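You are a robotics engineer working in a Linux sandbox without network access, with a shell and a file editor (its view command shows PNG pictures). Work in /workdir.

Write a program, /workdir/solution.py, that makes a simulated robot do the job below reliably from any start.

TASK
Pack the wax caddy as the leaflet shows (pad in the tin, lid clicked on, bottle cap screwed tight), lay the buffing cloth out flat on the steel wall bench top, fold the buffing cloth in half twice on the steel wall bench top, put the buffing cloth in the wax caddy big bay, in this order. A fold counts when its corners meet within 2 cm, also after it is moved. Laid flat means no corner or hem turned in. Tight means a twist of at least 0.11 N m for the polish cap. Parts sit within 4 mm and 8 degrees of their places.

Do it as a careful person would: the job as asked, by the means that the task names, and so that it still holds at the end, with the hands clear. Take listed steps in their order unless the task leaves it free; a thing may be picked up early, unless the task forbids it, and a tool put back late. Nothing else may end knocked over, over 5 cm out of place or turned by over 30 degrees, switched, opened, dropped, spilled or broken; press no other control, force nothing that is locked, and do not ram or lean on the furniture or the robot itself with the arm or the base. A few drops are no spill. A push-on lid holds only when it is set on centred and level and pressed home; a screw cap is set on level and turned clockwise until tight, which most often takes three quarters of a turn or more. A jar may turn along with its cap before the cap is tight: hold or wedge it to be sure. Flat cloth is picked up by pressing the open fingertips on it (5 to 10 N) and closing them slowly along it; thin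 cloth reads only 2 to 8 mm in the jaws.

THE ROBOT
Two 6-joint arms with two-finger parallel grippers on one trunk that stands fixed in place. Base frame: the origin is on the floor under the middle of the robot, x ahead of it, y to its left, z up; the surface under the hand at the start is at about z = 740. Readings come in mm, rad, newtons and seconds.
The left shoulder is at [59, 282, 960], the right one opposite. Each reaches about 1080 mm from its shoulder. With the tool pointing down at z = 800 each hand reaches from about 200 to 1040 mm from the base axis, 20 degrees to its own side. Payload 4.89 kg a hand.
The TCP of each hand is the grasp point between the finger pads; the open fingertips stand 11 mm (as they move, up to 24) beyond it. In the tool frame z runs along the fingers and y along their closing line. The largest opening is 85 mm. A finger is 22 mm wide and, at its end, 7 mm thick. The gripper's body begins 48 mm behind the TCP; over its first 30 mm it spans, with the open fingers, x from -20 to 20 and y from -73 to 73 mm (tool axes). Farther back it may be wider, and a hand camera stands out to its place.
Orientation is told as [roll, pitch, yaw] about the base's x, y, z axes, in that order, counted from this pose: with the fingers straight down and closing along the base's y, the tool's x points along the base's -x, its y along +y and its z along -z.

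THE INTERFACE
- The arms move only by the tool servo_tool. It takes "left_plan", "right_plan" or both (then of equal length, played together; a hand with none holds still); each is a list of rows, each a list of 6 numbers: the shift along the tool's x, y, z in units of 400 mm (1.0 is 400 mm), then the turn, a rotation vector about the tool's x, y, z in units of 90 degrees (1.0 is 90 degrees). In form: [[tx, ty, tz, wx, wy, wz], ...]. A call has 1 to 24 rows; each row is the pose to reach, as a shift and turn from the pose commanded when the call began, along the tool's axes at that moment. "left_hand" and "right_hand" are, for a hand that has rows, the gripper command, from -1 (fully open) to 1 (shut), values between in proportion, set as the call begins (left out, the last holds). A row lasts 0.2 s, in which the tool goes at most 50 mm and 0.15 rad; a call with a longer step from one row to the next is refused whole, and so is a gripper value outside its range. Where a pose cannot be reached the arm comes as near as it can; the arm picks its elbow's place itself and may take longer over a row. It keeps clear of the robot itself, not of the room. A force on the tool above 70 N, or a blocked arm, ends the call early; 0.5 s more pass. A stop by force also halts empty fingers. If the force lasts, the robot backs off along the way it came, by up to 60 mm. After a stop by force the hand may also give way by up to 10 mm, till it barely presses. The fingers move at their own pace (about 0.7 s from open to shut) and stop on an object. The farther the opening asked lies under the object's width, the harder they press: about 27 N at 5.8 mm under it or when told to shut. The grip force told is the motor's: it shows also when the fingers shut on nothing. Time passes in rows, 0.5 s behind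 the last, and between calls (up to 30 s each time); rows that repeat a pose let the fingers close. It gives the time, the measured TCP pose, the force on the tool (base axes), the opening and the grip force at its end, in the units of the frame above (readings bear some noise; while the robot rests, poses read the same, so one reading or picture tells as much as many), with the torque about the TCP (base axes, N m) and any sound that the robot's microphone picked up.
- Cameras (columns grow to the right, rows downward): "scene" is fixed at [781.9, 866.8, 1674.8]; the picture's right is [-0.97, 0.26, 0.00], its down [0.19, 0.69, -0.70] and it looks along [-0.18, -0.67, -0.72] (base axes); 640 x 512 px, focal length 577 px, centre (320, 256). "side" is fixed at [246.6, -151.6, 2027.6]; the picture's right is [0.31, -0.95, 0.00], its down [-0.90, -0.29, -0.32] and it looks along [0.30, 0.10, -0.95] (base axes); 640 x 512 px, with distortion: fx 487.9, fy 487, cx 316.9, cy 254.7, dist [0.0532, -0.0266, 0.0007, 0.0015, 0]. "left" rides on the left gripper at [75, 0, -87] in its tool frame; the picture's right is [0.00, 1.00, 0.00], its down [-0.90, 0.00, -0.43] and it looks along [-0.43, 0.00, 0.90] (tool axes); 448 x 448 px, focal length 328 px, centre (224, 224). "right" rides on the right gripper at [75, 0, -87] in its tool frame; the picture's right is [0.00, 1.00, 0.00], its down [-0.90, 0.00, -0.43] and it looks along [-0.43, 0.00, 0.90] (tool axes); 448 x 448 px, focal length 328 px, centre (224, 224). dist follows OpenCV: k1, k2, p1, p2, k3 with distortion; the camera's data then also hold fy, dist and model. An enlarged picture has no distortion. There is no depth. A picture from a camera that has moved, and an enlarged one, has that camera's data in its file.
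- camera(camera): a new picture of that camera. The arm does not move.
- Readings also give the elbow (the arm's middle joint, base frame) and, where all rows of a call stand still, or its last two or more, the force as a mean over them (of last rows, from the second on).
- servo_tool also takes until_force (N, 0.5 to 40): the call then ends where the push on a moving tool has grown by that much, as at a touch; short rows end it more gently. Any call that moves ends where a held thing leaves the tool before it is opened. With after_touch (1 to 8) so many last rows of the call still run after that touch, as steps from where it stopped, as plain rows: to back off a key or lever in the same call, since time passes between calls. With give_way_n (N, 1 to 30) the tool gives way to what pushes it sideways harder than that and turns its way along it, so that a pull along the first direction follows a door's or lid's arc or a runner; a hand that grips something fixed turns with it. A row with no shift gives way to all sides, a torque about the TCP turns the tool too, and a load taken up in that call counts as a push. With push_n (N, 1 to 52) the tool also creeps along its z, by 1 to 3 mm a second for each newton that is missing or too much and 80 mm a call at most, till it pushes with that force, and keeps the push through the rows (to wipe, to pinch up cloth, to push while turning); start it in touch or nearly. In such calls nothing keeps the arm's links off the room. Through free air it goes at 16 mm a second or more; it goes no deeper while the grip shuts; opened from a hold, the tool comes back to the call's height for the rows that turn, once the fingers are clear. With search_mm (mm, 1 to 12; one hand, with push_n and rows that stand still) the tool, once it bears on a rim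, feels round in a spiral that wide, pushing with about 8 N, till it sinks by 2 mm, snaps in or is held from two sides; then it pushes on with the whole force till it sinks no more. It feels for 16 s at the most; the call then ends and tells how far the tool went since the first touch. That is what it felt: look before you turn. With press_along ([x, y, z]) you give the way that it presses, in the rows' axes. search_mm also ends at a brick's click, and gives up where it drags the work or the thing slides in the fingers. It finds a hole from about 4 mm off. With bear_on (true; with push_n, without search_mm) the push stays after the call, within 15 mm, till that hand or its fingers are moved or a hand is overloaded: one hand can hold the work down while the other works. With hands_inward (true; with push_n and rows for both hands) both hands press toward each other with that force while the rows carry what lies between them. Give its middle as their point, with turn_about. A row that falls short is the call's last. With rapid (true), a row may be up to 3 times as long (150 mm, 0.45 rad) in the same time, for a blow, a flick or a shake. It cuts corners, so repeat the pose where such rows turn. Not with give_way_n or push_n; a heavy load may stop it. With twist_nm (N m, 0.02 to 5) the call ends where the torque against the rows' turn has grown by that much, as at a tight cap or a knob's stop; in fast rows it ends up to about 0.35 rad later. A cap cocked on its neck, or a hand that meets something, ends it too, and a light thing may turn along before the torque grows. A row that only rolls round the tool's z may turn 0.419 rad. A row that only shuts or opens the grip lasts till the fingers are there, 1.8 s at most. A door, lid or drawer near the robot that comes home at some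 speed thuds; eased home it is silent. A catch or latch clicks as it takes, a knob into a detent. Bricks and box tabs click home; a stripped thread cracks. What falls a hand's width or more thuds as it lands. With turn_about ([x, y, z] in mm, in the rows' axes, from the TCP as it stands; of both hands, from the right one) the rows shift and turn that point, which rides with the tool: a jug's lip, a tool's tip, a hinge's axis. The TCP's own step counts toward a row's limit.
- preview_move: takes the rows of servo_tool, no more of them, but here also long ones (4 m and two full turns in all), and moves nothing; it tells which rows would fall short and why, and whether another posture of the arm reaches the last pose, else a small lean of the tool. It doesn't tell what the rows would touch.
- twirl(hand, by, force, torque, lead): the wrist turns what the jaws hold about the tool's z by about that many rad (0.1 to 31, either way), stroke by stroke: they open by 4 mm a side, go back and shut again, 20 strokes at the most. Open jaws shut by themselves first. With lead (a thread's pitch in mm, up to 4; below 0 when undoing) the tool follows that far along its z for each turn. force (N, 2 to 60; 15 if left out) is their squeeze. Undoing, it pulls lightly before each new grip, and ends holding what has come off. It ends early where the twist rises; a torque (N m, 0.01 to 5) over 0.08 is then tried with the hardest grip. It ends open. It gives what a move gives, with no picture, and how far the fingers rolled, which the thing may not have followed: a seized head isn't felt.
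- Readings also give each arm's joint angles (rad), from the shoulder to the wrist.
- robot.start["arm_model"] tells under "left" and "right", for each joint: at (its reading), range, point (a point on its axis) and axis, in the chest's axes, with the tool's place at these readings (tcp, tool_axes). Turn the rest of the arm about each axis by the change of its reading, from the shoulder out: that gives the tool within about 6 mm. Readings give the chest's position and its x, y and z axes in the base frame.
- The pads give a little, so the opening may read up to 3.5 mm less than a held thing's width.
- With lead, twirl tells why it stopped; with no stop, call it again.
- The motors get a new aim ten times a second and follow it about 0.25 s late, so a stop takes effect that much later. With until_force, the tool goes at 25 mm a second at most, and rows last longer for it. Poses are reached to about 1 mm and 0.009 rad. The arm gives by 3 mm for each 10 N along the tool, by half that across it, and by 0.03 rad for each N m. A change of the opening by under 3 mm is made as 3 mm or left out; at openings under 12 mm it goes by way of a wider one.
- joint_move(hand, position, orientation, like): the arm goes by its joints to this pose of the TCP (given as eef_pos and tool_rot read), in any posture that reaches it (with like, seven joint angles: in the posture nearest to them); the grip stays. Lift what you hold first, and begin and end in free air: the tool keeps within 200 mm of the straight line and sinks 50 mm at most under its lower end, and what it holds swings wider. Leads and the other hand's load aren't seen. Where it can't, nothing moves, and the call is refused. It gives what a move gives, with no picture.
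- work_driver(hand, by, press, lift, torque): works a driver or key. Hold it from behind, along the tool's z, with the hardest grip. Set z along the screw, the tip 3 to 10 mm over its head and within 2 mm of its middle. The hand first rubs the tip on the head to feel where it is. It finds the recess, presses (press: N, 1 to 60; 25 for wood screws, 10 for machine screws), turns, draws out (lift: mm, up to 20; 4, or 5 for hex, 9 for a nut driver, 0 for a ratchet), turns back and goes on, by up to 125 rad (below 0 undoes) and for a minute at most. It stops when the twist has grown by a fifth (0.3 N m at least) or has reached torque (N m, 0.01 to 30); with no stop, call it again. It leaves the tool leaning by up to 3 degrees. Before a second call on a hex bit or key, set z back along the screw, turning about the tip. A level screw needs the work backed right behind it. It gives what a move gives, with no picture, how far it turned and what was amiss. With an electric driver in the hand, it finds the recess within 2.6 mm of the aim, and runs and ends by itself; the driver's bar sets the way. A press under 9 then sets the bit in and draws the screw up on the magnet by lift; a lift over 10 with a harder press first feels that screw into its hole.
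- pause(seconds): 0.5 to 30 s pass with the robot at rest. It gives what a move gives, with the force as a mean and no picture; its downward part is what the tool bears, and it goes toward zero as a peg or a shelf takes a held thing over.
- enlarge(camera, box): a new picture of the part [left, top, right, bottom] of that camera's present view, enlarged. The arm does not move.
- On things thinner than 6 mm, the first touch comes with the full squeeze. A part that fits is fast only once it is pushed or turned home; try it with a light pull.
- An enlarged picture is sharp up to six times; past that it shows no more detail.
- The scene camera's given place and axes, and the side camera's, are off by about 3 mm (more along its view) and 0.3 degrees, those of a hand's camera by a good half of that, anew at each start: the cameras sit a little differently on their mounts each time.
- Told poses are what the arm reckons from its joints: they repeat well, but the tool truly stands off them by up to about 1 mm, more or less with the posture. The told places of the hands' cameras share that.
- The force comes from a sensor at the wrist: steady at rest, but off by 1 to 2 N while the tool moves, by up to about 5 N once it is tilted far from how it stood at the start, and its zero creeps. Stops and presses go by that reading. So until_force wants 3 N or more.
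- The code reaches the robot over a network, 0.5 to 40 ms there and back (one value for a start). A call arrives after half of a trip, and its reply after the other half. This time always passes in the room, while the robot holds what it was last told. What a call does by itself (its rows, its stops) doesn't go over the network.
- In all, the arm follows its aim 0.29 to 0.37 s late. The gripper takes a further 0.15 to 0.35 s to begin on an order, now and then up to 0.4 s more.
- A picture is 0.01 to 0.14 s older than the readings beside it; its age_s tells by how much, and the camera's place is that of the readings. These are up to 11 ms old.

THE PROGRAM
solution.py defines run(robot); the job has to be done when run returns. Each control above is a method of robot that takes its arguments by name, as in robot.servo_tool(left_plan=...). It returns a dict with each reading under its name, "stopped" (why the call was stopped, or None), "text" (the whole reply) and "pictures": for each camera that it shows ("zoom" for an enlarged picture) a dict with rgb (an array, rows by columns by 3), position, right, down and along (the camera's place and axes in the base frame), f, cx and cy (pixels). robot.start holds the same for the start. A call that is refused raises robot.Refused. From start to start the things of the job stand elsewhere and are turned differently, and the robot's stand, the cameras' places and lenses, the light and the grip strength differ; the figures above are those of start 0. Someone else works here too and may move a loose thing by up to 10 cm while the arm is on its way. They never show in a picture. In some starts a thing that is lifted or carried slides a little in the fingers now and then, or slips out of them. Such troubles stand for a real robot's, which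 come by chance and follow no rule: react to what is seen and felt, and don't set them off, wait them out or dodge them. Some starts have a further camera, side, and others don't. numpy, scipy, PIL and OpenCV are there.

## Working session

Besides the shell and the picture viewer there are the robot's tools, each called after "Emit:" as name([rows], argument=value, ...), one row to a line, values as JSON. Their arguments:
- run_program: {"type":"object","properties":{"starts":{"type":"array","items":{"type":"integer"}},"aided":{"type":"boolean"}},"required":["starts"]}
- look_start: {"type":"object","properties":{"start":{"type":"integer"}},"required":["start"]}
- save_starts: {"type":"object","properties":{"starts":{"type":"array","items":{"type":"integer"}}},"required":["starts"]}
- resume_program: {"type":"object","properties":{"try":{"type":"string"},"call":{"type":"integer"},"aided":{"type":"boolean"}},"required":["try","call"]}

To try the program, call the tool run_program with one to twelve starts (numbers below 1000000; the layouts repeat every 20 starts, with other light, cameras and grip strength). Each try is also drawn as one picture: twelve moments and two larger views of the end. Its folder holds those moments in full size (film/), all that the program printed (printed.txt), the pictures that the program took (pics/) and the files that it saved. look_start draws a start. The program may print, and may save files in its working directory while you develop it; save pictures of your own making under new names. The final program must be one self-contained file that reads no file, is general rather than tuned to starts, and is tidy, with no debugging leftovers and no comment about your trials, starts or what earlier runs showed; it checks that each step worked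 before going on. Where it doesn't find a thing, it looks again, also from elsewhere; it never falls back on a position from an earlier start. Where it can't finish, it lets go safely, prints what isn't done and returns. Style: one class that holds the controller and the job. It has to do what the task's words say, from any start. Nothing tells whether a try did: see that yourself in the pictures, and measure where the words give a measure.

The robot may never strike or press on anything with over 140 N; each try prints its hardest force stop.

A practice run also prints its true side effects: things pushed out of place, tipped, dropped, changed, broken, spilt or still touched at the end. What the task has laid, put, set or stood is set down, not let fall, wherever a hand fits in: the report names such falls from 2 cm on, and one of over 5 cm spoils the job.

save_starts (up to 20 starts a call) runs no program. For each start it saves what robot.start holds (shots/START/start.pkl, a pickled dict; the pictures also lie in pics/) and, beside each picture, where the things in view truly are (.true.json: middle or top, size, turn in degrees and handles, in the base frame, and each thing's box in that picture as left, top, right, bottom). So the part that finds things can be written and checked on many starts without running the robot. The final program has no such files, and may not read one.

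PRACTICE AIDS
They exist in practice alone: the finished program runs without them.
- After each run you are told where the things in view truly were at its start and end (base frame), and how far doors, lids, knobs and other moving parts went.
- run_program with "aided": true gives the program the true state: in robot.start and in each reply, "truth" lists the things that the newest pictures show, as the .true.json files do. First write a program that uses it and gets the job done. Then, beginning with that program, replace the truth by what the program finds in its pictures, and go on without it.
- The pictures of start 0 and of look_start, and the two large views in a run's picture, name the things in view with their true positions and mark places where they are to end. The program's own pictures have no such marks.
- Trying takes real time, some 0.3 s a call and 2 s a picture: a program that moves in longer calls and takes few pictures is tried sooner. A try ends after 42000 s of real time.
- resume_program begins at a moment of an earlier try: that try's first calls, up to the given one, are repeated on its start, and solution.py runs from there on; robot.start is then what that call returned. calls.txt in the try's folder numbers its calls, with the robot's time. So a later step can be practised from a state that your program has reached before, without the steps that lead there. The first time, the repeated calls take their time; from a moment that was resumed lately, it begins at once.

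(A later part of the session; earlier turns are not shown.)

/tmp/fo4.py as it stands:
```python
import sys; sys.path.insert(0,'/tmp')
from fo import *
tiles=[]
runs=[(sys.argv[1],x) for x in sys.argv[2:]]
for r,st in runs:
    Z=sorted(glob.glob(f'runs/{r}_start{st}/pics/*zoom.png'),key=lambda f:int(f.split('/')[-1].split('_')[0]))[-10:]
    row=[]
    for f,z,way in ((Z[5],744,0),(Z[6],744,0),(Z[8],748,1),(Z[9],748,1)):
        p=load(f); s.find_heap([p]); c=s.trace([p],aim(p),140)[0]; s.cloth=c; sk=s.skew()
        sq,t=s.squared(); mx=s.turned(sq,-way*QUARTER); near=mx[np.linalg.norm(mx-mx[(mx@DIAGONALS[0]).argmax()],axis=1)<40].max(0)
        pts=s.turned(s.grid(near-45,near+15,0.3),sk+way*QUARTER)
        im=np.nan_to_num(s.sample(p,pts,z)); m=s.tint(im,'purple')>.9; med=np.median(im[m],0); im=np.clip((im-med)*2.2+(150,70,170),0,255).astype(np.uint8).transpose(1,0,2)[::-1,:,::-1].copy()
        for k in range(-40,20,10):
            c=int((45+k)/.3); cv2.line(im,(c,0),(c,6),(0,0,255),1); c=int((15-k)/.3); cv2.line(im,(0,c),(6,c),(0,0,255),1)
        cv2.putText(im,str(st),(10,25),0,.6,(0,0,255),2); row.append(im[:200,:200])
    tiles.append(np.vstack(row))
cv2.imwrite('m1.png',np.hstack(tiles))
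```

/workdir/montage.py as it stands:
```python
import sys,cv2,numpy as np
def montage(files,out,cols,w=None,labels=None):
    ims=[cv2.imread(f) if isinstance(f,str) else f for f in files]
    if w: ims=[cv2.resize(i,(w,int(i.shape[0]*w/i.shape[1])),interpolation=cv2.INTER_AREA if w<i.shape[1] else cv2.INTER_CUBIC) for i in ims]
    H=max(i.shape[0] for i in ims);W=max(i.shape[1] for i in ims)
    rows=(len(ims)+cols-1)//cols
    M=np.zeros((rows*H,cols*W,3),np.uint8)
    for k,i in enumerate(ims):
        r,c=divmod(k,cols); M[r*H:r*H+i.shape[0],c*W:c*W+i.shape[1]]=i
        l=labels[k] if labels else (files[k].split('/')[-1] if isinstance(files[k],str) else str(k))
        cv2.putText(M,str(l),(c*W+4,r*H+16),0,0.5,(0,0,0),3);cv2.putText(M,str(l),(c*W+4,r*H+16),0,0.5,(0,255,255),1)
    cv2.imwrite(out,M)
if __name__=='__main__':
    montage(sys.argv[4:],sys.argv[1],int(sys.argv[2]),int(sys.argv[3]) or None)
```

Emit:
run_program(starts=[188,189,190,191,192,193,194,195,196,197,198,199], aided=false)

```text
start 188: the program ran to its end; ended at 644 s after 388 calls; force stops 0; side effects: none; picture: runs/071_start188/film.png
truly, at the start (base frame, mm): paste wax tin middle [434.0, 392.0, 759.0], turned -81.0 degrees; polish bottle middle [491.0, 96.0, 784.0], turned 167.0 degrees; detail brush middle [313.0, 238.0, 778.0], turned 140.0 degrees; applicator pad middle [411.0, 183.0, 748.0], turned 99.0 degrees; wax tin lid middle [619.0, 190.0, 752.0], turned -25.0 degrees; polish cap middle [449.0, 531.0, 748.0], turned 170.0 degrees; buffing cloth middle [703.0, 472.0, 756.0], its own corners [[739.0, 510.0, 741.0], [790.0, 442.0, 757.0], [601.0, 416.0, 741.0], [704.0, 565.0, 741.0]], 31% lying open; steel wall bench top top [580.0, 55.0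, 740.0], turned -90.0 degrees; wax caddy big bay top [591.0, -280.0, 744.0], turned -90.0 degrees; wax caddy middle [630.0, -280.0, 755.0], turned -90.0 degrees; leaflet middle [828.0, 82.0, 873.0], turned -85.0 degrees
truly, at the end (base frame, mm): paste wax tin middle [737.0, -213.0, 763.0], turned 73.0 degrees; polish bottle middle [739.0, -288.0, 788.0], turned 152.0 degrees; detail brush middle [738.0, -354.0, 782.0], turned 140.0 degrees; applicator pad middle [736.0, -213.0, 786.0], turned -123.0 degrees; wax tin lid middle [737.0, -213.0, 786.0], turned 111.0 degrees; polish cap middle [739.0, -288.0, 831.0], turned -151.0 degrees; buffing cloth middle [591.0, -272.0, 749.0], its own corners [[528.0, -196.0, 747.0], [528.0, -192.0, 745.0], [530.0, -203.0, 753.0], [538.0, -189.0, 750.0]], 26% lying open; steel wall bench top top [580.0, 55.0, 740.0], turned -90.0 degrees; wax caddy big bay top [589.0, -280.0, 744.0], turned -90.0 degrees; wax caddy middle [628.0, -280.0, 755.0], turned -90.0 degrees
The tin is packed.
The pad is packed.
The lid is packed.
The bottle is packed.
The cap is packed.
The brush is packed.
The cloth lies 30% open.
The cloth was shaken out by one corner.
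The cloth lies 43% open.
The cloth was laid down from two holds 346 mm apart.
The cloth lies 68% open.
The cloth was laid down from two holds 205 mm apart.
The cloth lies 84% open.
The cloth lies 98% open.
The folded cloth measures 157 by 153 mm, staggered by 16 mm.
The job is done.

start 189: the program ran to its end; ended at 610 s after 408 calls; force stops 0; side effects: none; picture: runs/071_start189/film.png
truly, at the start (base frame, mm): paste wax tin middle [349.0, 9.0, 759.0], turned -133.0 degrees; polish bottle middle [599.0, 415.0, 784.0], turned -73.0 degrees; detail brush middle [533.0, 104.0, 778.0], turned 96.0 degrees; applicator pad middle [615.0, 2.0, 748.0], turned 41.0 degrees; wax tin lid middle [465.0, -93.0, 752.0], turned 160.0 degrees; polish cap middle [410.0, 306.0, 748.0], turned 168.0 degrees; buffing cloth middle [750.0, 256.0, 756.0], its own corners [[792.0, 294.0, 741.0], [835.0, 230.0, 764.0], [659.0, 217.0, 742.0], [714.0, 344.0, 741.0]], 30% lying open; steel wall bench top top [630.0, -95.0, 740.0], turned -90.0 degrees; wax caddy big bay top [641.0, -430.0, 744.0], turned -90.0 degrees; wax caddy middle [680.0, -430.0, 755.0], turned -90.0 degrees; leaflet middle [883.0, -51.0, 873.0], turned -100.0 degrees
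truly, at the end (base frame, mm): paste wax tin middle [793.0, -358.0, 763.0], turned 5.0 degrees; polish bottle middle [794.0, -438.0, 788.0], turned -67.0 degrees; detail brush middle [792.0, -502.0, 782.0], turned 102.0 degrees; applicator pad middle [793.0, -359.0, 786.0], turned 171.0 degrees; wax tin lid middle [793.0, -358.0, 786.0], turned -64.0 degrees; polish cap middle [794.0, -438.0, 831.0], turned -162.0 degrees; buffing cloth middle [641.0, -425.0, 750.0], its own corners [[575.0, -349.0, 747.0], [576.0, -351.0, 745.0], [572.0, -355.0, 750.0], [576.0, -348.0, 749.0]], 24% lying open; steel wall bench top top [630.0, -95.0, 740.0], turned -90.0 degrees; wax caddy big bay top [643.0, -428.0, 744.0], turned -90.0 degrees; wing nut middle [560.0, 720.0, 750.0], turned -90.0 degrees; wax caddy middle [682.0, -428.0, 755.0], turned -90.0 degrees
The tin is packed.
The pad is packed.
The lid is packed.
The bottle is packed.
The cap is packed.
The brush is packed.
The cloth lies 29% open.
The cloth was shaken out by one corner.
The cloth lies 33% open.
The cloth was laid down from two holds 356 mm apart.
The cloth lies 41% open.
The cloth was laid down from two holds 204 mm apart.
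The cloth lies 91% open.
The cloth lies 97% open.
The folded cloth measures 154 by 153 mm, staggered by 10 mm.
The job is done.

start 190: the program ran to its end; ended at 581 s after 370 calls; force stops 0; side effects: none; picture: runs/071_start190/film.png
truly, at the start (base frame, mm): paste wax tin middle [609.0, -40.0, 759.0], turned -131.0 degrees; polish bottle middle [535.0, 363.0, 784.0], turned 156.0 degrees; detail brush middle [593.0, 415.0, 778.0], turned -92.0 degrees; applicator pad middle [482.0, 114.0, 748.0], turned 45.0 degrees; wax tin lid middle [302.0, 46.0, 752.0], turned 41.0 degrees; polish cap middle [406.0, 316.0, 748.0], turned -37.0 degrees; buffing cloth middle [716.0, 343.0, 755.0], its own corners [[739.0, 416.0, 741.0], [818.0, 358.0, 762.0], [643.0, 236.0, 741.0], [666.0, 417.0, 741.0]], 31% lying open; steel wall bench top top [580.0, -45.0, 740.0], turned -90.0 degrees; wax caddy big bay top [591.0, -380.0, 744.0], turned -90.0 degrees; wax caddy middle [630.0, -380.0, 755.0], turned -90.0 degrees; leaflet middle [863.0, 0.0, 873.0], turned -84.0 degrees
truly, at the end (base frame, mm): paste wax tin middle [739.0, -312.0, 763.0], turned 5.0 degrees; polish bottle middle [741.0, -391.0, 788.0], turned 133.0 degrees; detail brush middle [740.0, -455.0, 782.0], turned -92.0 degrees; applicator pad middle [738.0, -312.0, 786.0], turned 172.0 degrees; wax tin lid middle [739.0, -312.0, 786.0], turned 177.0 degrees; polish cap middle [741.0, -391.0, 831.0], turned -4.0 degrees; buffing cloth middle [586.0, -379.0, 750.0], its own corners [[513.0, -305.0, 746.0], [520.0, -316.0, 754.0], [522.0, -305.0, 749.0], [513.0, -305.0, 748.0]], 26% lying open; steel wall bench top top [580.0, -45.0, 740.0], turned -90.0 degrees;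 wax caddy big bay top [591.0, -380.0, 744.0], turned -90.0 degrees; wing nut middle [510.0, 770.0, 750.0], turned -90.0 degrees; wax caddy middle [630.0, -380.0, 755.0], turned -90.0 degrees; air cleaner lid middle [590.0, 800.0, 746.0], turned -90.0 degrees
The tin is packed.
The pad is packed.
The lid is packed.
The bottle is packed.
The cap is packed.
The brush is packed.
The cloth lies 30% open.
The cloth was shaken out by one corner.
The cloth lies 35% open.
The cloth was laid down from two holds 351 mm apart.
The cloth lies 61% open.
The cloth was laid down from two holds 205 mm apart.
The cloth lies 97% open.
The folded cloth measures 153 by 152 mm, staggered by 7 mm.
The job is done.

start 191: the program ran to its end; ended at 645 s after 410 calls; force stops 0; side effects: none; picture: runs/071_start191/film.png
truly, at the start (base frame, mm): paste wax tin middle [334.0, -31.0, 759.0], turned 72.0 degrees; polish bottle middle [607.0, 299.0, 784.0], turned 144.0 degrees; detail brush middle [581.0, 75.0, 778.0], turned -4.0 degrees; applicator pad middle [545.0, 184.0, 748.0], turned -79.0 degrees; wax tin lid middle [553.0, -80.0, 752.0], turned -115.0 degrees; polish cap middle [669.0, -173.0, 748.0], turned 77.0 degrees; buffing cloth middle [779.0, 193.0, 754.0], its own corners [[812.0, 232.0, 741.0], [882.0, 193.0, 748.0], [680.0, 126.0, 741.0], [755.0, 281.0, 741.0]], 30% lying open; steel wall bench top top [630.0, -145.0, 740.0], turned -90.0 degrees; wax caddy big bay top [641.0, -480.0, 744.0], turned -90.0 degrees; wax caddy middle [680.0, -480.0, 755.0], turned -90.0 degrees
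truly, at the end (base frame, mm): paste wax tin middle [789.0, -415.0, 763.0], turned -152.0 degrees; polish bottle middle [791.0, -492.0, 788.0], turned 138.0 degrees; detail brush middle [790.0, -557.0, 782.0], turned -4.0 degrees; applicator pad middle [787.0, -415.0, 786.0], turned 42.0 degrees; wax tin lid middle [789.0, -415.0, 786.0], turned 20.0 degrees; polish cap middle [791.0, -492.0, 831.0], turned 127.0 degrees; buffing cloth middle [638.0, -476.0, 749.0], its own corners [[567.0, -405.0, 747.0], [566.0, -405.0, 745.0], [568.0, -411.0, 750.0], [570.0, -403.0, 749.0]], 26% lying open; steel wall bench top top [630.0, -145.0, 740.0], turned -90.0 degrees; wax caddy big bay top [641.0, -481.0, 744.0], turned -90.0 degrees; wax caddy middle [680.0, -481.0, 755.0], turned -90.0 degrees
The tin is packed.
The pad is packed.
The lid is packed.
The bottle is packed.
The cap is packed.
The brush is packed.
The cloth lies 29% open.
The cloth was shaken out by one corner.
The cloth lies 31% open.
The cloth was laid down from two holds 314 mm apart.
The cloth lies 80% open.
The cloth was laid down from two holds 205 mm apart.
The cloth lies 79% open.
The cloth lies 95% open.
The cloth lies 92% open.
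The cloth lies 97% open.
The folded cloth measures 153 by 154 mm, staggered by 10 mm.
The job is done.

start 192: the program ran to its end; ended at 961 s after 638 calls; force stops 0; side effects: none; picture: runs/071_start192/film.png
truly, at the start (base frame, mm): paste wax tin middle [504.0, 243.0, 759.0], turned -33.0 degrees; polish bottle middle [634.0, 72.0, 784.0], turned -168.0 degrees; detail brush middle [578.0, 231.0, 778.0], turned 54.0 degrees; applicator pad middle [687.0, -42.0, 748.0], turned 147.0 degrees; wax tin lid middle [533.0, -160.0, 752.0], turned 23.0 degrees; polish cap middle [523.0, 24.0, 748.0], turned -83.0 degrees; buffing cloth middle [779.0, 271.0, 755.0], its own corners [[820.0, 312.0, 741.0], [888.0, 264.0, 761.0], [696.0, 204.0, 742.0], [711.0, 327.0, 741.0]], 30% lying open; steel wall bench top top [680.0, -95.0, 740.0], turned -90.0 degrees; wax caddy big bay top [691.0, -430.0, 744.0], turned -90.0 degrees; wax caddy middle [730.0, -430.0, 755.0], turned -90.0 degrees
truly, at the end (base frame, mm): paste wax tin middle [840.0, -361.0, 763.0], turned 57.0 degrees; polish bottle middle [839.0, -438.0, 788.0], turned 167.0 degrees; detail brush middle [839.0, -503.0, 782.0], turned 54.0 degrees; applicator pad middle [839.0, -361.0, 786.0], turned -62.0 degrees; wax tin lid middle [840.0, -361.0, 786.0], turned 159.0 degrees; polish cap middle [839.0, -438.0, 831.0], turned -51.0 degrees; buffing cloth middle [675.0, -427.0, 749.0], its own corners [[603.0, -357.0, 746.0], [603.0, -360.0, 745.0], [601.0, -362.0, 751.0], [602.0, -359.0, 747.0]], 26% lying open; steel wall bench top top [680.0, -95.0, 740.0], turned -90.0 degrees; wax caddy big bay top [691.0, -429.0, 744.0], turned -90.0 degrees; wing nut middle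 [610.0, 720.0, 750.0], turned -90.0 degrees
The tin is packed.
The pad is packed.
The lid is packed.
The bottle is packed.
The cap is packed.
The brush is packed.
The cloth lies 30% open.
The cloth lies 34% open.
The cloth was shaken out by one corner.
The cloth lies 23% open.
The cloth was shaken out by one corner.
The cloth lies 25% open.
The cloth lies 26% open.
The cloth was laid down from two holds 224 mm apart.
The cloth lies 32% open.
The cloth was laid down from two holds 215 mm apart.
The cloth lies 37% open.
The cloth was laid down from two holds 228 mm apart.
The cloth lies 90% open.
The cloth lies 94% open.
The cloth lies 89% open.
The cloth lies 95% open.
The cloth lies 89% open.
The cloth lies 96% open.
The cloth was laid down from two holds 205 mm apart.
The cloth lies 83% open.
The cloth lies 93% open.
The cloth lies 93% open.
The cloth lies 97% open.
The folded cloth measures 156 by 156 mm, staggered by 15 mm.
The job is done.

start 193: the program ran to its end; ended at 622 s after 385 calls; force stops 0; side effects: none; picture: runs/071_start193/film.png
truly, at the start (base frame, mm): paste wax tin middle [456.0, -11.0, 759.0], turned -91.0 degrees; polish bottle middle [615.0, 4.0, 784.0], turned -109.0 degrees; detail brush middle [616.0, 484.0, 778.0], turned 80.0 degrees; applicator pad middle [602.0, 265.0, 748.0], turned -20.0 degrees; wax tin lid middle [512.0, 79.0, 752.0], turned 156.0 degrees; polish cap middle [733.0, 83.0, 748.0], turned 71.0 degrees; buffing cloth middle [810.0, 313.0, 755.0], its own corners [[852.0, 398.0, 741.0], [908.0, 325.0, 759.0], [739.0, 238.0, 741.0], [780.0, 383.0, 742.0]], 30% lying open; steel wall bench top top [680.0, -45.0, 740.0], turned -90.0 degrees; wax caddy big bay top [691.0, -380.0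, 744.0], turned -90.0 degrees; wax caddy middle [730.0, -380.0, 755.0], turned -90.0 degrees; leaflet middle [934.0, -34.0, 873.0], turned -92.0 degrees
truly, at the end (base frame, mm): paste wax tin middle [842.0, -313.0, 763.0], turned 42.0 degrees; polish bottle middle [843.0, -390.0, 788.0], turned -103.0 degrees; detail brush middle [842.0, -455.0, 782.0], turned 79.0 degrees; applicator pad middle [843.0, -314.0, 786.0], turned 116.0 degrees; wax tin lid middle [842.0, -313.0, 786.0], turned -72.0 degrees; polish cap middle [843.0, -390.0, 831.0], turned 134.0 degrees; buffing cloth middle [689.0, -381.0, 750.0], its own corners [[614.0, -313.0, 746.0], [617.0, -316.0, 745.0], [612.0, -324.0, 750.0], [614.0, -311.0, 748.0]], 24% lying open; steel wall bench top top [680.0, -45.0, 740.0], turned -90.0 degrees; wax caddy big bay top [692.0, -381.0, 744.0], turned -90.0 degrees
The tin is packed.
The pad is packed.
The lid is packed.
The bottle is packed.
The cap is packed.
The brush is packed.
The cloth lies 30% open.
The cloth was shaken out by one corner.
The cloth lies 33% open.
The cloth was laid down from two holds 346 mm apart.
The cloth lies 72% open.
The cloth was laid down from two holds 205 mm apart.
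The cloth lies 89% open.
The cloth lies 100% open.
The folded cloth measures 154 by 157 mm, staggered by 14 mm.
The job is done.

start 194: the program ran to its end; ended at 616 s after 388 calls; force stops 0; side effects: none; picture: runs/071_start194/film.png
truly, at the start (base frame, mm): paste wax tin middle [572.0, 426.0, 759.0], turned -66.0 degrees; polish bottle middle [370.0, 212.0, 784.0], turned 7.0 degrees; detail brush middle [482.0, 69.0, 778.0], turned 33.0 degrees; applicator pad middle [529.0, 209.0, 748.0], turned -164.0 degrees; wax tin lid middle [528.0, -43.0, 752.0], turned 34.0 degrees; polish cap middle [417.0, 120.0, 748.0], turned -172.0 degrees; buffing cloth middle [697.0, 314.0, 754.0], its own corners [[730.0, 356.0, 741.0], [790.0, 302.0, 760.0], [607.0, 227.0, 741.0], [675.0, 401.0, 741.0]], 32% lying open; steel wall bench top top [580.0, -45.0, 740.0], turned -90.0 degrees; wax caddy big bay top [591.0, -380.0, 744.0], turned -90.0 degrees; leaflet middle [782.0, -27.0, 873.0], turned -90.0 degrees; wax caddy middle [630.0, -380.0, 755.0], turned -90.0 degrees
truly, at the end (base frame, mm): paste wax tin middle [735.0, -316.0, 763.0], turned 87.0 degrees; polish bottle middle [735.0, -391.0, 788.0], turned -10.0 degrees; detail brush middle [733.0, -458.0, 782.0], turned 34.0 degrees; applicator pad middle [735.0, -315.0, 786.0], turned -85.0 degrees; wax tin lid middle [735.0, -316.0, 786.0], turned -175.0 degrees; polish cap middle [735.0, -391.0, 831.0], turned -137.0 degrees; buffing cloth middle [571.0, -393.0, 751.0], its own corners [[493.0, -328.0, 747.0], [494.0, -326.0, 745.0], [499.0, -337.0, 750.0], [501.0, -322.0, 748.0]], 24% lying open; steel wall bench top top [580.0, -45.0, 740.0], turned -90.0 degrees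; wax caddy big bay top [586.0, -382.0, 744.0], turned -90.0 degrees; wing nut middle [510.0, 770.0, 750.0], turned -90.0 degrees; wax caddy middle [625.0, -383.0, 755.0], turned -90.0 degrees; tall head nut middle [510.0, 830.0, 754.0], turned -90.0 degrees; air cleaner lid middle [590.0, 800.0, 746.0], turned -90.0 degrees
The tin is packed.
The pad is packed.
The lid is packed.
The bottle is packed.
The cap is packed.
The brush is packed.
The cloth lies 31% open.
The cloth was shaken out by one corner.
The cloth lies 38% open.
The cloth was laid down from two holds 343 mm apart.
The cloth lies 69% open.
The cloth was laid down from two holds 205 mm apart.
The cloth lies 92% open.
The cloth lies 97% open.
The cloth lies 100% open.
The folded cloth measures 155 by 153 mm, staggered by 14 mm.
The job is done.

start 195: the program ran to its end; ended at 672 s after 437 calls; force stops 0; side effects: none; picture: runs/071_start195/film.png
truly, at the start (base frame, mm): paste wax tin middle [357.0, 237.0, 759.0], turned 71.0 degrees; polish bottle middle [529.0, -103.0, 784.0], turned 155.0 degrees; detail brush middle [600.0, 249.0, 778.0], turned -139.0 degrees; applicator pad middle [598.0, -201.0, 748.0], turned -73.0 degrees; wax tin lid middle [634.0, 73.0, 752.0], turned -75.0 degrees; polish cap middle [471.0, 186.0, 748.0], turned 110.0 degrees; buffing cloth middle [832.0, 261.0, 754.0], its own corners [[864.0, 307.0, 741.0], [932.0, 271.0, 755.0], [759.0, 172.0, 742.0], [762.0, 339.0, 741.0]], 34% lying open; steel wall bench top top [680.0, -95.0, 740.0], turned -90.0 degrees; wax caddy big bay top [691.0, -430.0, 744.0], turned -90.0 degrees; wax caddy middle [730.0, -430.0, 755.0], turned -90.0 degrees; leaflet middle [948.0, -60.0, 873.0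], turned -96.0 degrees
truly, at the end (base frame, mm): paste wax tin middle [839.0, -360.0, 763.0], turned -167.0 degrees; polish bottle middle [838.0, -438.0, 788.0], turned 152.0 degrees; detail brush middle [836.0, -501.0, 782.0], turned -139.0 degrees; applicator pad middle [839.0, -362.0, 786.0], turned 64.0 degrees; wax tin lid middle [839.0, -360.0, 786.0], turned 59.0 degrees; polish cap middle [838.0, -438.0, 831.0], turned 160.0 degrees; buffing cloth middle [693.0, -419.0, 751.0], its own corners [[627.0, -342.0, 747.0], [629.0, -344.0, 745.0], [625.0, -351.0, 750.0], [628.0, -341.0, 748.0]], 24% lying open; steel wall bench top top [680.0, -95.0, 740.0], turned -90.0 degrees; wax caddy big bay top [689.0, -424.0, 744.0], turned -91.0 degrees; wing nut middle [610.0, 720.0, 750.0], turned -90.0 degrees; tall head nut middle [610.0, 780.0, 754.0], turned -90.0 degrees
The tin is packed.
The pad is packed.
The lid is packed.
The bottle is packed.
The cap is packed.
The brush is packed.
The cloth lies 34% open.
The cloth was shaken out by one corner.
The cloth lies 31% open.
The cloth was laid down from two holds 290 mm apart.
The cloth lies 88% open.
The cloth lies 88% open.
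The cloth lies 95% open.
The cloth lies 96% open.
The cloth was laid down from two holds 205 mm apart.
The cloth lies 85% open.
The cloth lies 100% open.
The folded cloth measures 152 by 154 mm, staggered by 17 mm.
The job is done.

start 196: the program ran to its end; ended at 590 s after 391 calls; force stops 0; side effects: none; picture: runs/071_start196/film.png
truly, at the start (base frame, mm): paste wax tin middle [390.0, 90.0, 759.0], turned -141.0 degrees; polish bottle middle [397.0, 353.0, 784.0], turned -170.0 degrees; detail brush middle [406.0, 175.0, 778.0], turned -149.0 degrees; applicator pad middle [581.0, 107.0, 748.0], turned -98.0 degrees; wax tin lid middle [497.0, 33.0, 752.0], turned 34.0 degrees; polish cap middle [483.0, 145.0, 748.0], turned -101.0 degrees; buffing cloth middle [722.0, 420.0, 756.0], its own corners [[801.0, 490.0, 741.0], [815.0, 385.0, 758.0], [606.0, 362.0, 741.0], [727.0, 507.0, 741.0]], 31% lying open; steel wall bench top top [580.0, 5.0, 740.0], turned -90.0 degrees; wax caddy big bay top [591.0, -330.0, 744.0], turned -90.0 degrees; leaflet middle [805.0, 26.0, 873.0], turned -92.0 degrees; wax caddy middle [630.0, -330.0, 755.0], turned -90.0 degrees
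truly, at the end (base frame, mm): paste wax tin middle [739.0, -259.0, 763.0], turned -7.0 degrees; polish bottle middle [741.0, -338.0, 788.0], turned 149.0 degrees; detail brush middle [739.0, -404.0, 782.0], turned -148.0 degrees; applicator pad middle [738.0, -258.0, 786.0], turned 36.0 degrees; wax tin lid middle [739.0, -259.0, 786.0], turned 170.0 degrees; polish cap middle [741.0, -338.0, 831.0], turned -101.0 degrees; buffing cloth middle [590.0, -324.0, 750.0], its own corners [[517.0, -256.0, 747.0], [517.0, -257.0, 745.0], [520.0, -260.0, 752.0], [521.0, -252.0, 749.0]], 26% lying open; steel wall bench top top [580.0, 5.0, 740.0], turned -90.0 degrees; wax caddy big bay top [591.0, -329.0, 744.0], turned -90.0 degrees; wax caddy middle [630.0, -329.0, 755.0], turned -90.0 degrees; wing nut middle [510.0, 820.0, 750.0], turned -90.0 degrees
The tin is packed.
The pad is packed.
The lid is packed.
The bottle is packed.
The cap is packed.
The brush is packed.
The cloth lies 31% open.
The cloth was shaken out by one corner.
The cloth lies 33% open.
The cloth was laid down from two holds 360 mm apart.
The cloth lies 57% open.
The cloth lies 62% open.
The cloth was laid down from two holds 204 mm apart.
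The cloth lies 88% open.
The cloth lies 99% open.
The folded cloth measures 155 by 152 mm, staggered by 11 mm.
The job is done.

start 197: the program ran to its end; ended at 744 s after 481 calls; force stops 0; side effects: none; picture: runs/071_start197/film.png
truly, at the start (base frame, mm): paste wax tin middle [315.0, 226.0, 759.0], turned -13.0 degrees; polish bottle middle [381.0, 89.0, 784.0], turned -30.0 degrees; detail brush middle [553.0, -55.0, 778.0], turned 151.0 degrees; applicator pad middle [484.0, 33.0, 748.0], turned 39.0 degrees; wax tin lid middle [482.0, 159.0, 752.0], turned 117.0 degrees; polish cap middle [477.0, 271.0, 748.0], turned -117.0 degrees; buffing cloth middle [750.0, 304.0, 754.0], its own corners [[784.0, 355.0, 741.0], [851.0, 304.0, 755.0], [657.0, 223.0, 741.0], [699.0, 378.0, 741.0]], 31% lying open; steel wall bench top top [580.0, -45.0, 740.0], turned -90.0 degrees; wax caddy big bay top [591.0, -380.0, 744.0], turned -90.0 degrees; wax caddy middle [630.0, -380.0, 755.0], turned -90.0 degrees; leaflet middle [859.0, 15.0, 873.0], turned -95.0 degrees
truly, at the end (base frame, mm): paste wax tin middle [741.0, -314.0, 763.0], turned 140.0 degrees; polish bottle middle [743.0, -390.0, 788.0], turned -52.0 degrees; detail brush middle [742.0, -457.0, 782.0], turned 149.0 degrees; applicator pad middle [741.0, -316.0, 786.0], turned -153.0 degrees; wax tin lid middle [741.0, -314.0, 786.0], turned -107.0 degrees; polish cap middle [743.0, -390.0, 831.0], turned -84.0 degrees; buffing cloth middle [593.0, -381.0, 750.0], its own corners [[522.0, -307.0, 746.0], [523.0, -324.0, 753.0], [525.0, -308.0, 758.0], [522.0, -311.0, 750.0]], 25% lying open; steel wall bench top top [580.0, -45.0, 740.0], turned -90.0 degrees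; wax caddy big bay top [593.0, -380.0, 744.0], turned -90.0 degrees; wax caddy middle [632.0, -380.0, 755.0], turned -90.0 degrees
The tin is packed.
The pad is packed.
The lid is packed.
The bottle is packed.
The cap is packed.
The brush is packed.
The cloth lies 31% open.
The cloth was shaken out by one corner.
The cloth lies 34% open.
The cloth was laid down from two holds 347 mm apart.
The cloth lies 64% open.
The cloth was laid down from two holds 174 mm apart.
The cloth lies 61% open.
The cloth was laid down from two holds 208 mm apart.
The cloth lies 76% open.
The cloth lies 89% open.
The cloth lies 97% open.
The cloth lies 97% open.
The cloth lies 93% open.
The cloth lies 99% open.
The folded cloth measures 152 by 155 mm, staggered by 13 mm.
The job is done.

start 198: the program ran to its end; ended at 799 s after 521 calls; force stops 0; side effects: none; picture: runs/071_start198/film.png
truly, at the start (base frame, mm): paste wax tin middle [320.0, 237.0, 759.0], turned 85.0 degrees; polish bottle middle [487.0, 449.0, 784.0], turned -90.0 degrees; detail brush middle [359.0, 311.0, 778.0], turned 103.0 degrees; applicator pad middle [695.0, 40.0, 748.0], turned -94.0 degrees; wax tin lid middle [352.0, -2.0, 752.0], turned -88.0 degrees; polish cap middle [461.0, -25.0, 748.0], turned 28.0 degrees; buffing cloth middle [647.0, 357.0, 755.0], its own corners [[679.0, 415.0, 741.0], [747.0, 368.0, 759.0], [571.0, 273.0, 741.0], [628.0, 433.0, 748.0]], 31% lying open; steel wall bench top top [580.0, 5.0, 740.0], turned -90.0 degrees; wax caddy big bay top [591.0, -330.0, 744.0], turned -90.0 degrees; wax caddy middle [630.0, -330.0, 755.0], turned -90.0 degrees; leaflet middle [860.0, 94.0, 873.0], turned -86.0 degrees
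truly, at the end (base frame, mm): paste wax tin middle [739.0, -260.0, 763.0], turned -141.0 degrees; polish bottle middle [740.0, -339.0, 788.0], turned -103.0 degrees; detail brush middle [739.0, -404.0, 782.0], turned 102.0 degrees; applicator pad middle [739.0, -259.0, 786.0], turned -20.0 degrees; wax tin lid middle [739.0, -260.0, 786.0], turned -27.0 degrees; polish cap middle [740.0, -339.0, 831.0], turned 70.0 degrees; buffing cloth middle [585.0, -327.0, 752.0], its own corners [[516.0, -254.0, 748.0], [513.0, -256.0, 748.0], [514.0, -249.0, 745.0], [511.0, -277.0, 759.0]], 24% lying open; steel wall bench top top [580.0, 5.0, 740.0], turned -90.0 degrees; wax caddy big bay top [591.0, -329.0, 744.0], turned -90.0 degrees; wax caddy middle [630.0, -329.0, 755.0], turned -90.0 degrees
The tin is packed.
The pad is packed.
The lid is packed.
The bottle is packed.
The cap is packed.
The brush is packed.
The cloth lies 31% open.
The cloth was shaken out by one corner.
The cloth lies 26% open.
The cloth was shaken out by one corner.
The cloth lies 30% open.
The cloth was shaken out by one corner.
The cloth lies 31% open.
The cloth was laid down from two holds 323 mm apart.
The cloth lies 41% open.
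The cloth was laid down from two holds 192 mm apart.
The cloth lies 78% open.
The cloth lies 94% open.
The cloth lies 94% open.
The cloth lies 90% open.
The cloth lies 95% open.
The cloth lies 92% open.
The cloth lies 97% open.
The folded cloth measures 154 by 154 mm, staggered by 15 mm.
The job is done.

start 199: the program ran to its end; ended at 609 s after 403 calls; force stops 0; side effects: none; picture: runs/071_start199/film.png
truly, at the start (base frame, mm): paste wax tin middle [517.0, 154.0, 759.0], turned 170.0 degrees; polish bottle middle [335.0, 163.0, 784.0], turned 176.0 degrees; detail brush middle [423.0, 234.0, 778.0], turned 117.0 degrees; applicator pad middle [672.0, 44.0, 748.0], turned -36.0 degrees; wax tin lid middle [581.0, -56.0, 752.0], turned 124.0 degrees; polish cap middle [535.0, 450.0, 748.0], turned -15.0 degrees; buffing cloth middle [708.0, 355.0, 755.0], its own corners [[755.0, 401.0, 741.0], [800.0, 330.0, 763.0], [601.0, 277.0, 741.0], [707.0, 441.0, 741.0]], 31% lying open; steel wall bench top top [580.0, -45.0, 740.0], turned -90.0 degrees; wax caddy big bay top [591.0, -380.0, 744.0], turned -90.0 degrees; wax caddy middle [630.0, -380.0, 755.0], turned -90.0 degrees; leaflet middle [838.0, 11.0, 873.0], turned -95.0 degrees
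truly, at the end (base frame, mm): paste wax tin middle [743.0, -305.0, 763.0], turned -55.0 degrees; polish bottle middle [744.0, -384.0, 788.0], turned 162.0 degrees; detail brush middle [743.0, -451.0, 782.0], turned 118.0 degrees; applicator pad middle [742.0, -307.0, 786.0], turned 114.0 degrees; wax tin lid middle [743.0, -305.0, 786.0], turned -99.0 degrees; polish cap middle [744.0, -384.0, 831.0], turned 28.0 degrees; buffing cloth middle [598.0, -372.0, 751.0], its own corners [[537.0, -294.0, 751.0], [539.0, -295.0, 745.0], [538.0, -297.0, 752.0], [543.0, -290.0, 752.0]], 25% lying open; steel wall bench top top [580.0, -45.0, 740.0], turned -90.0 degrees; wax caddy big bay top [593.0, -376.0, 744.0], turned -90.0 degrees; wing nut middle [510.0, 770.0, 750.0], turned -90.0 degrees; wax caddy middle [632.0, -376.0, 755.0], turned -90.0 degrees; air cleaner lid middle [590.0, 800.0, 746.0], turned -90.0 degrees
The tin is packed.
The pad is packed.
The lid is packed.
The bottle is packed.
The cap is packed.
The brush is packed.
The cloth lies 30% open.
The cloth was shaken out by one corner.
The cloth lies 29% open.
The cloth lies 28% open.
The cloth was laid down from two holds 294 mm apart.
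The cloth lies 69% open.
The cloth was laid down from two holds 205 mm apart.
The cloth lies 79% open.
The cloth lies 97% open.
The folded cloth measures 152 by 152 mm, staggered by 12 mm.
The job is done.
```

```bash
cd /workdir && cat > /tmp/r071.py <<'E'
import numpy as np
C={188:[[528,-196,747],[528,-192,745],[530,-203,753],[538,-189,750]],
189:[[575,-349,747],[576,-351,745],[572,-355,750],[576,-348,749]],
190:[[513,-305,746],[520,-316,754],[522,-305,749],[513,-305,748]],
191:[[567,-405,747],[566,-405,745],[568,-411,750],[570,-403,749]],
192:[[603,-357,746],[603,-360,745],[601,-362,751],[602,-359,747]],
193:[[614,-313,746],[617,-316,745],[612,-324,750],[614,-311,748]],
194:[[493,-328,747],[494,-326,745],[499,-337,750],[501,-322,748]],
195:[[627,-342,747],[629,-344,745],[625,-351,750],[628,-341,748]],
196:[[517,-256,747],[517,-257,745],[520,-260,752],[521,-252,749]],
197:[[522,-307,746],[523,-324,753],[525,-308,758],[522,-311,750]],
198:[[516,-254,748],[513,-256,748],[514,-249,745],[511,-277,759]],
199:[[537,-294,751],[539,-295,745],[538,-297,752],[543,-290,752]]}
for k,c in C.items():
    c=np.array(c,float); print(k,'3D %.1f'%np.linalg.norm(c-c[:,None],axis=2).max(),'2D %.1f'%np.linalg.norm((c-c[:,None])[...,:2],axis=2).max(),np.ptp(c,axis=0))
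E
python3 /tmp/r071.py; python3 /tmp/fo4.py 071 198 197 188 190 194 193 195 199
```

```text
188 3D 16.4 2D 16.1 [10. 14.  8.]
189 3D 8.1 2D 8.1 [4. 7. 5.]
190 3D 15.3 2D 13.0 [ 9. 11.  8.]
191 3D 8.3 2D 8.2 [4. 8. 5.]
192 3D 7.3 2D 5.4 [2. 5. 6.]
193 3D 13.3 2D 13.2 [ 5. 13.  5.]
194 3D 15.3 2D 15.1 [ 8. 15.  5.]
195 3D 10.6 2D 10.4 [ 4. 10.  5.]
196 3D 8.6 2D 8.1 [4. 8. 7.]
197 3D 18.4 2D 17.0 [ 3. 17. 12.]
198 3D 31.4 2D 28.2 [ 5. 28. 14.]
199 3D 9.5 2D 8.6 [6. 7. 7.]
```

View /workdir/m1.png

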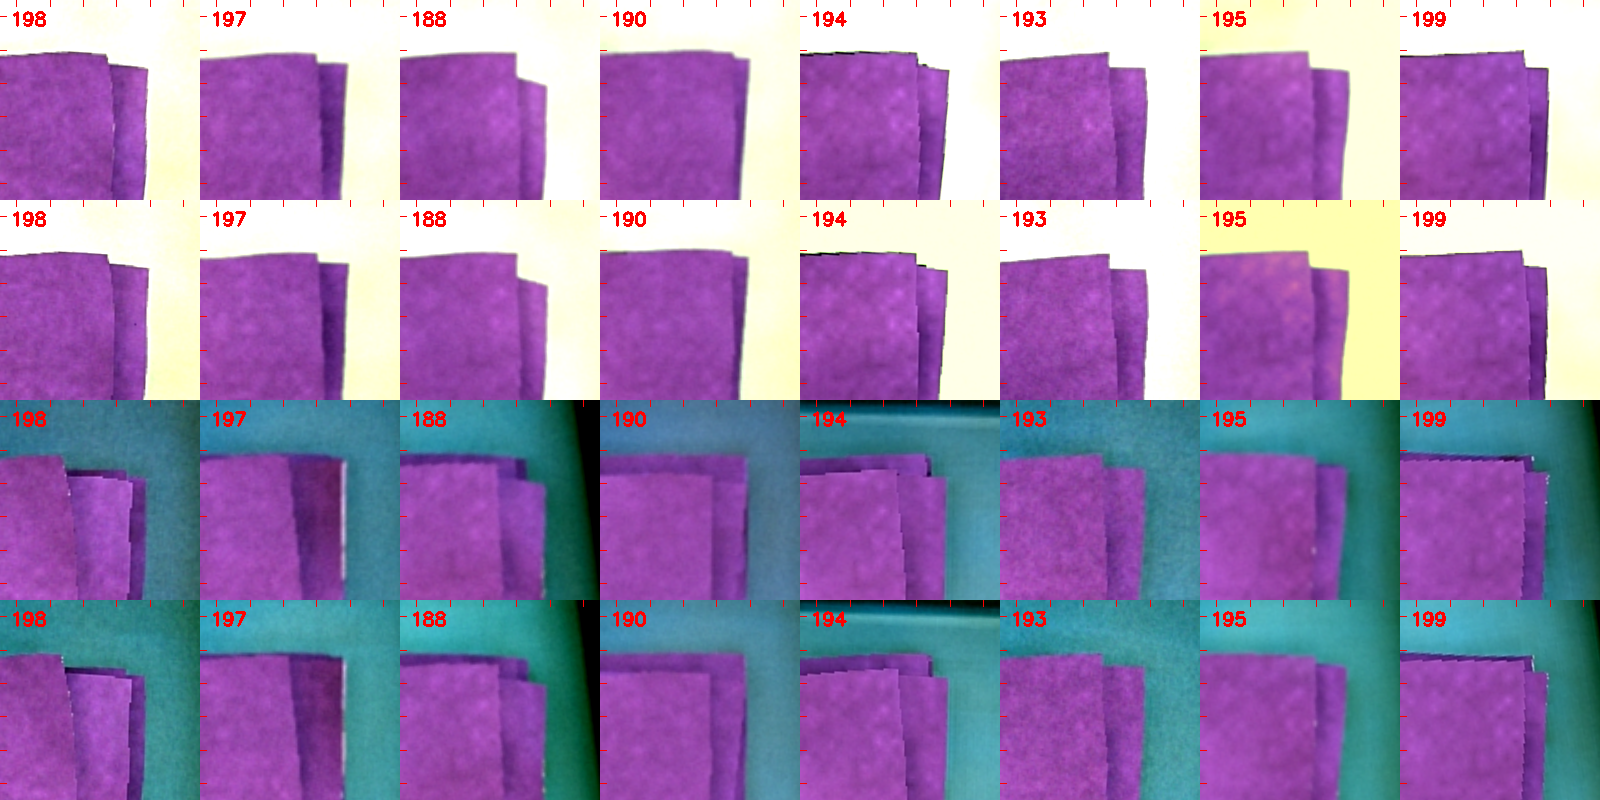

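```bash
cd /workdir; L=""; for t in 071_start198 071_start197 070_start176 070_start182 071_start192 071_start189 071_start190 070_start186; do L="$L runs/$t/pics/$(ls runs/$t/pics | grep zoom.png | sort -n | tail -1)"; done; python3 montage.py m1.png 4 400 $L; tail -22 runs/071_start198/calls.txt
```

```text
500 765.2 s servo_tool
501 766.2 s pause
502 766.3 s enlarge
503 768.8 s servo_tool
504 770.1 s servo_tool
505 771.4 s servo_tool
506 774.4 s servo_tool
507 775.7 s servo_tool
508 781.2 s servo_tool
509 783.3 s servo_tool
510 785.4 s servo_tool
511 786.8 s servo_tool
512 789.3 s servo_tool
513 789.3 s enlarge
514 791.2 s servo_tool
515 792.3 s pause
516 792.3 s enlarge
517 794.7 s servo_tool
518 795.8 s servo_tool
519 796.8 s pause
520 796.8 s enlarge
521 799.0 s servo_tool
```

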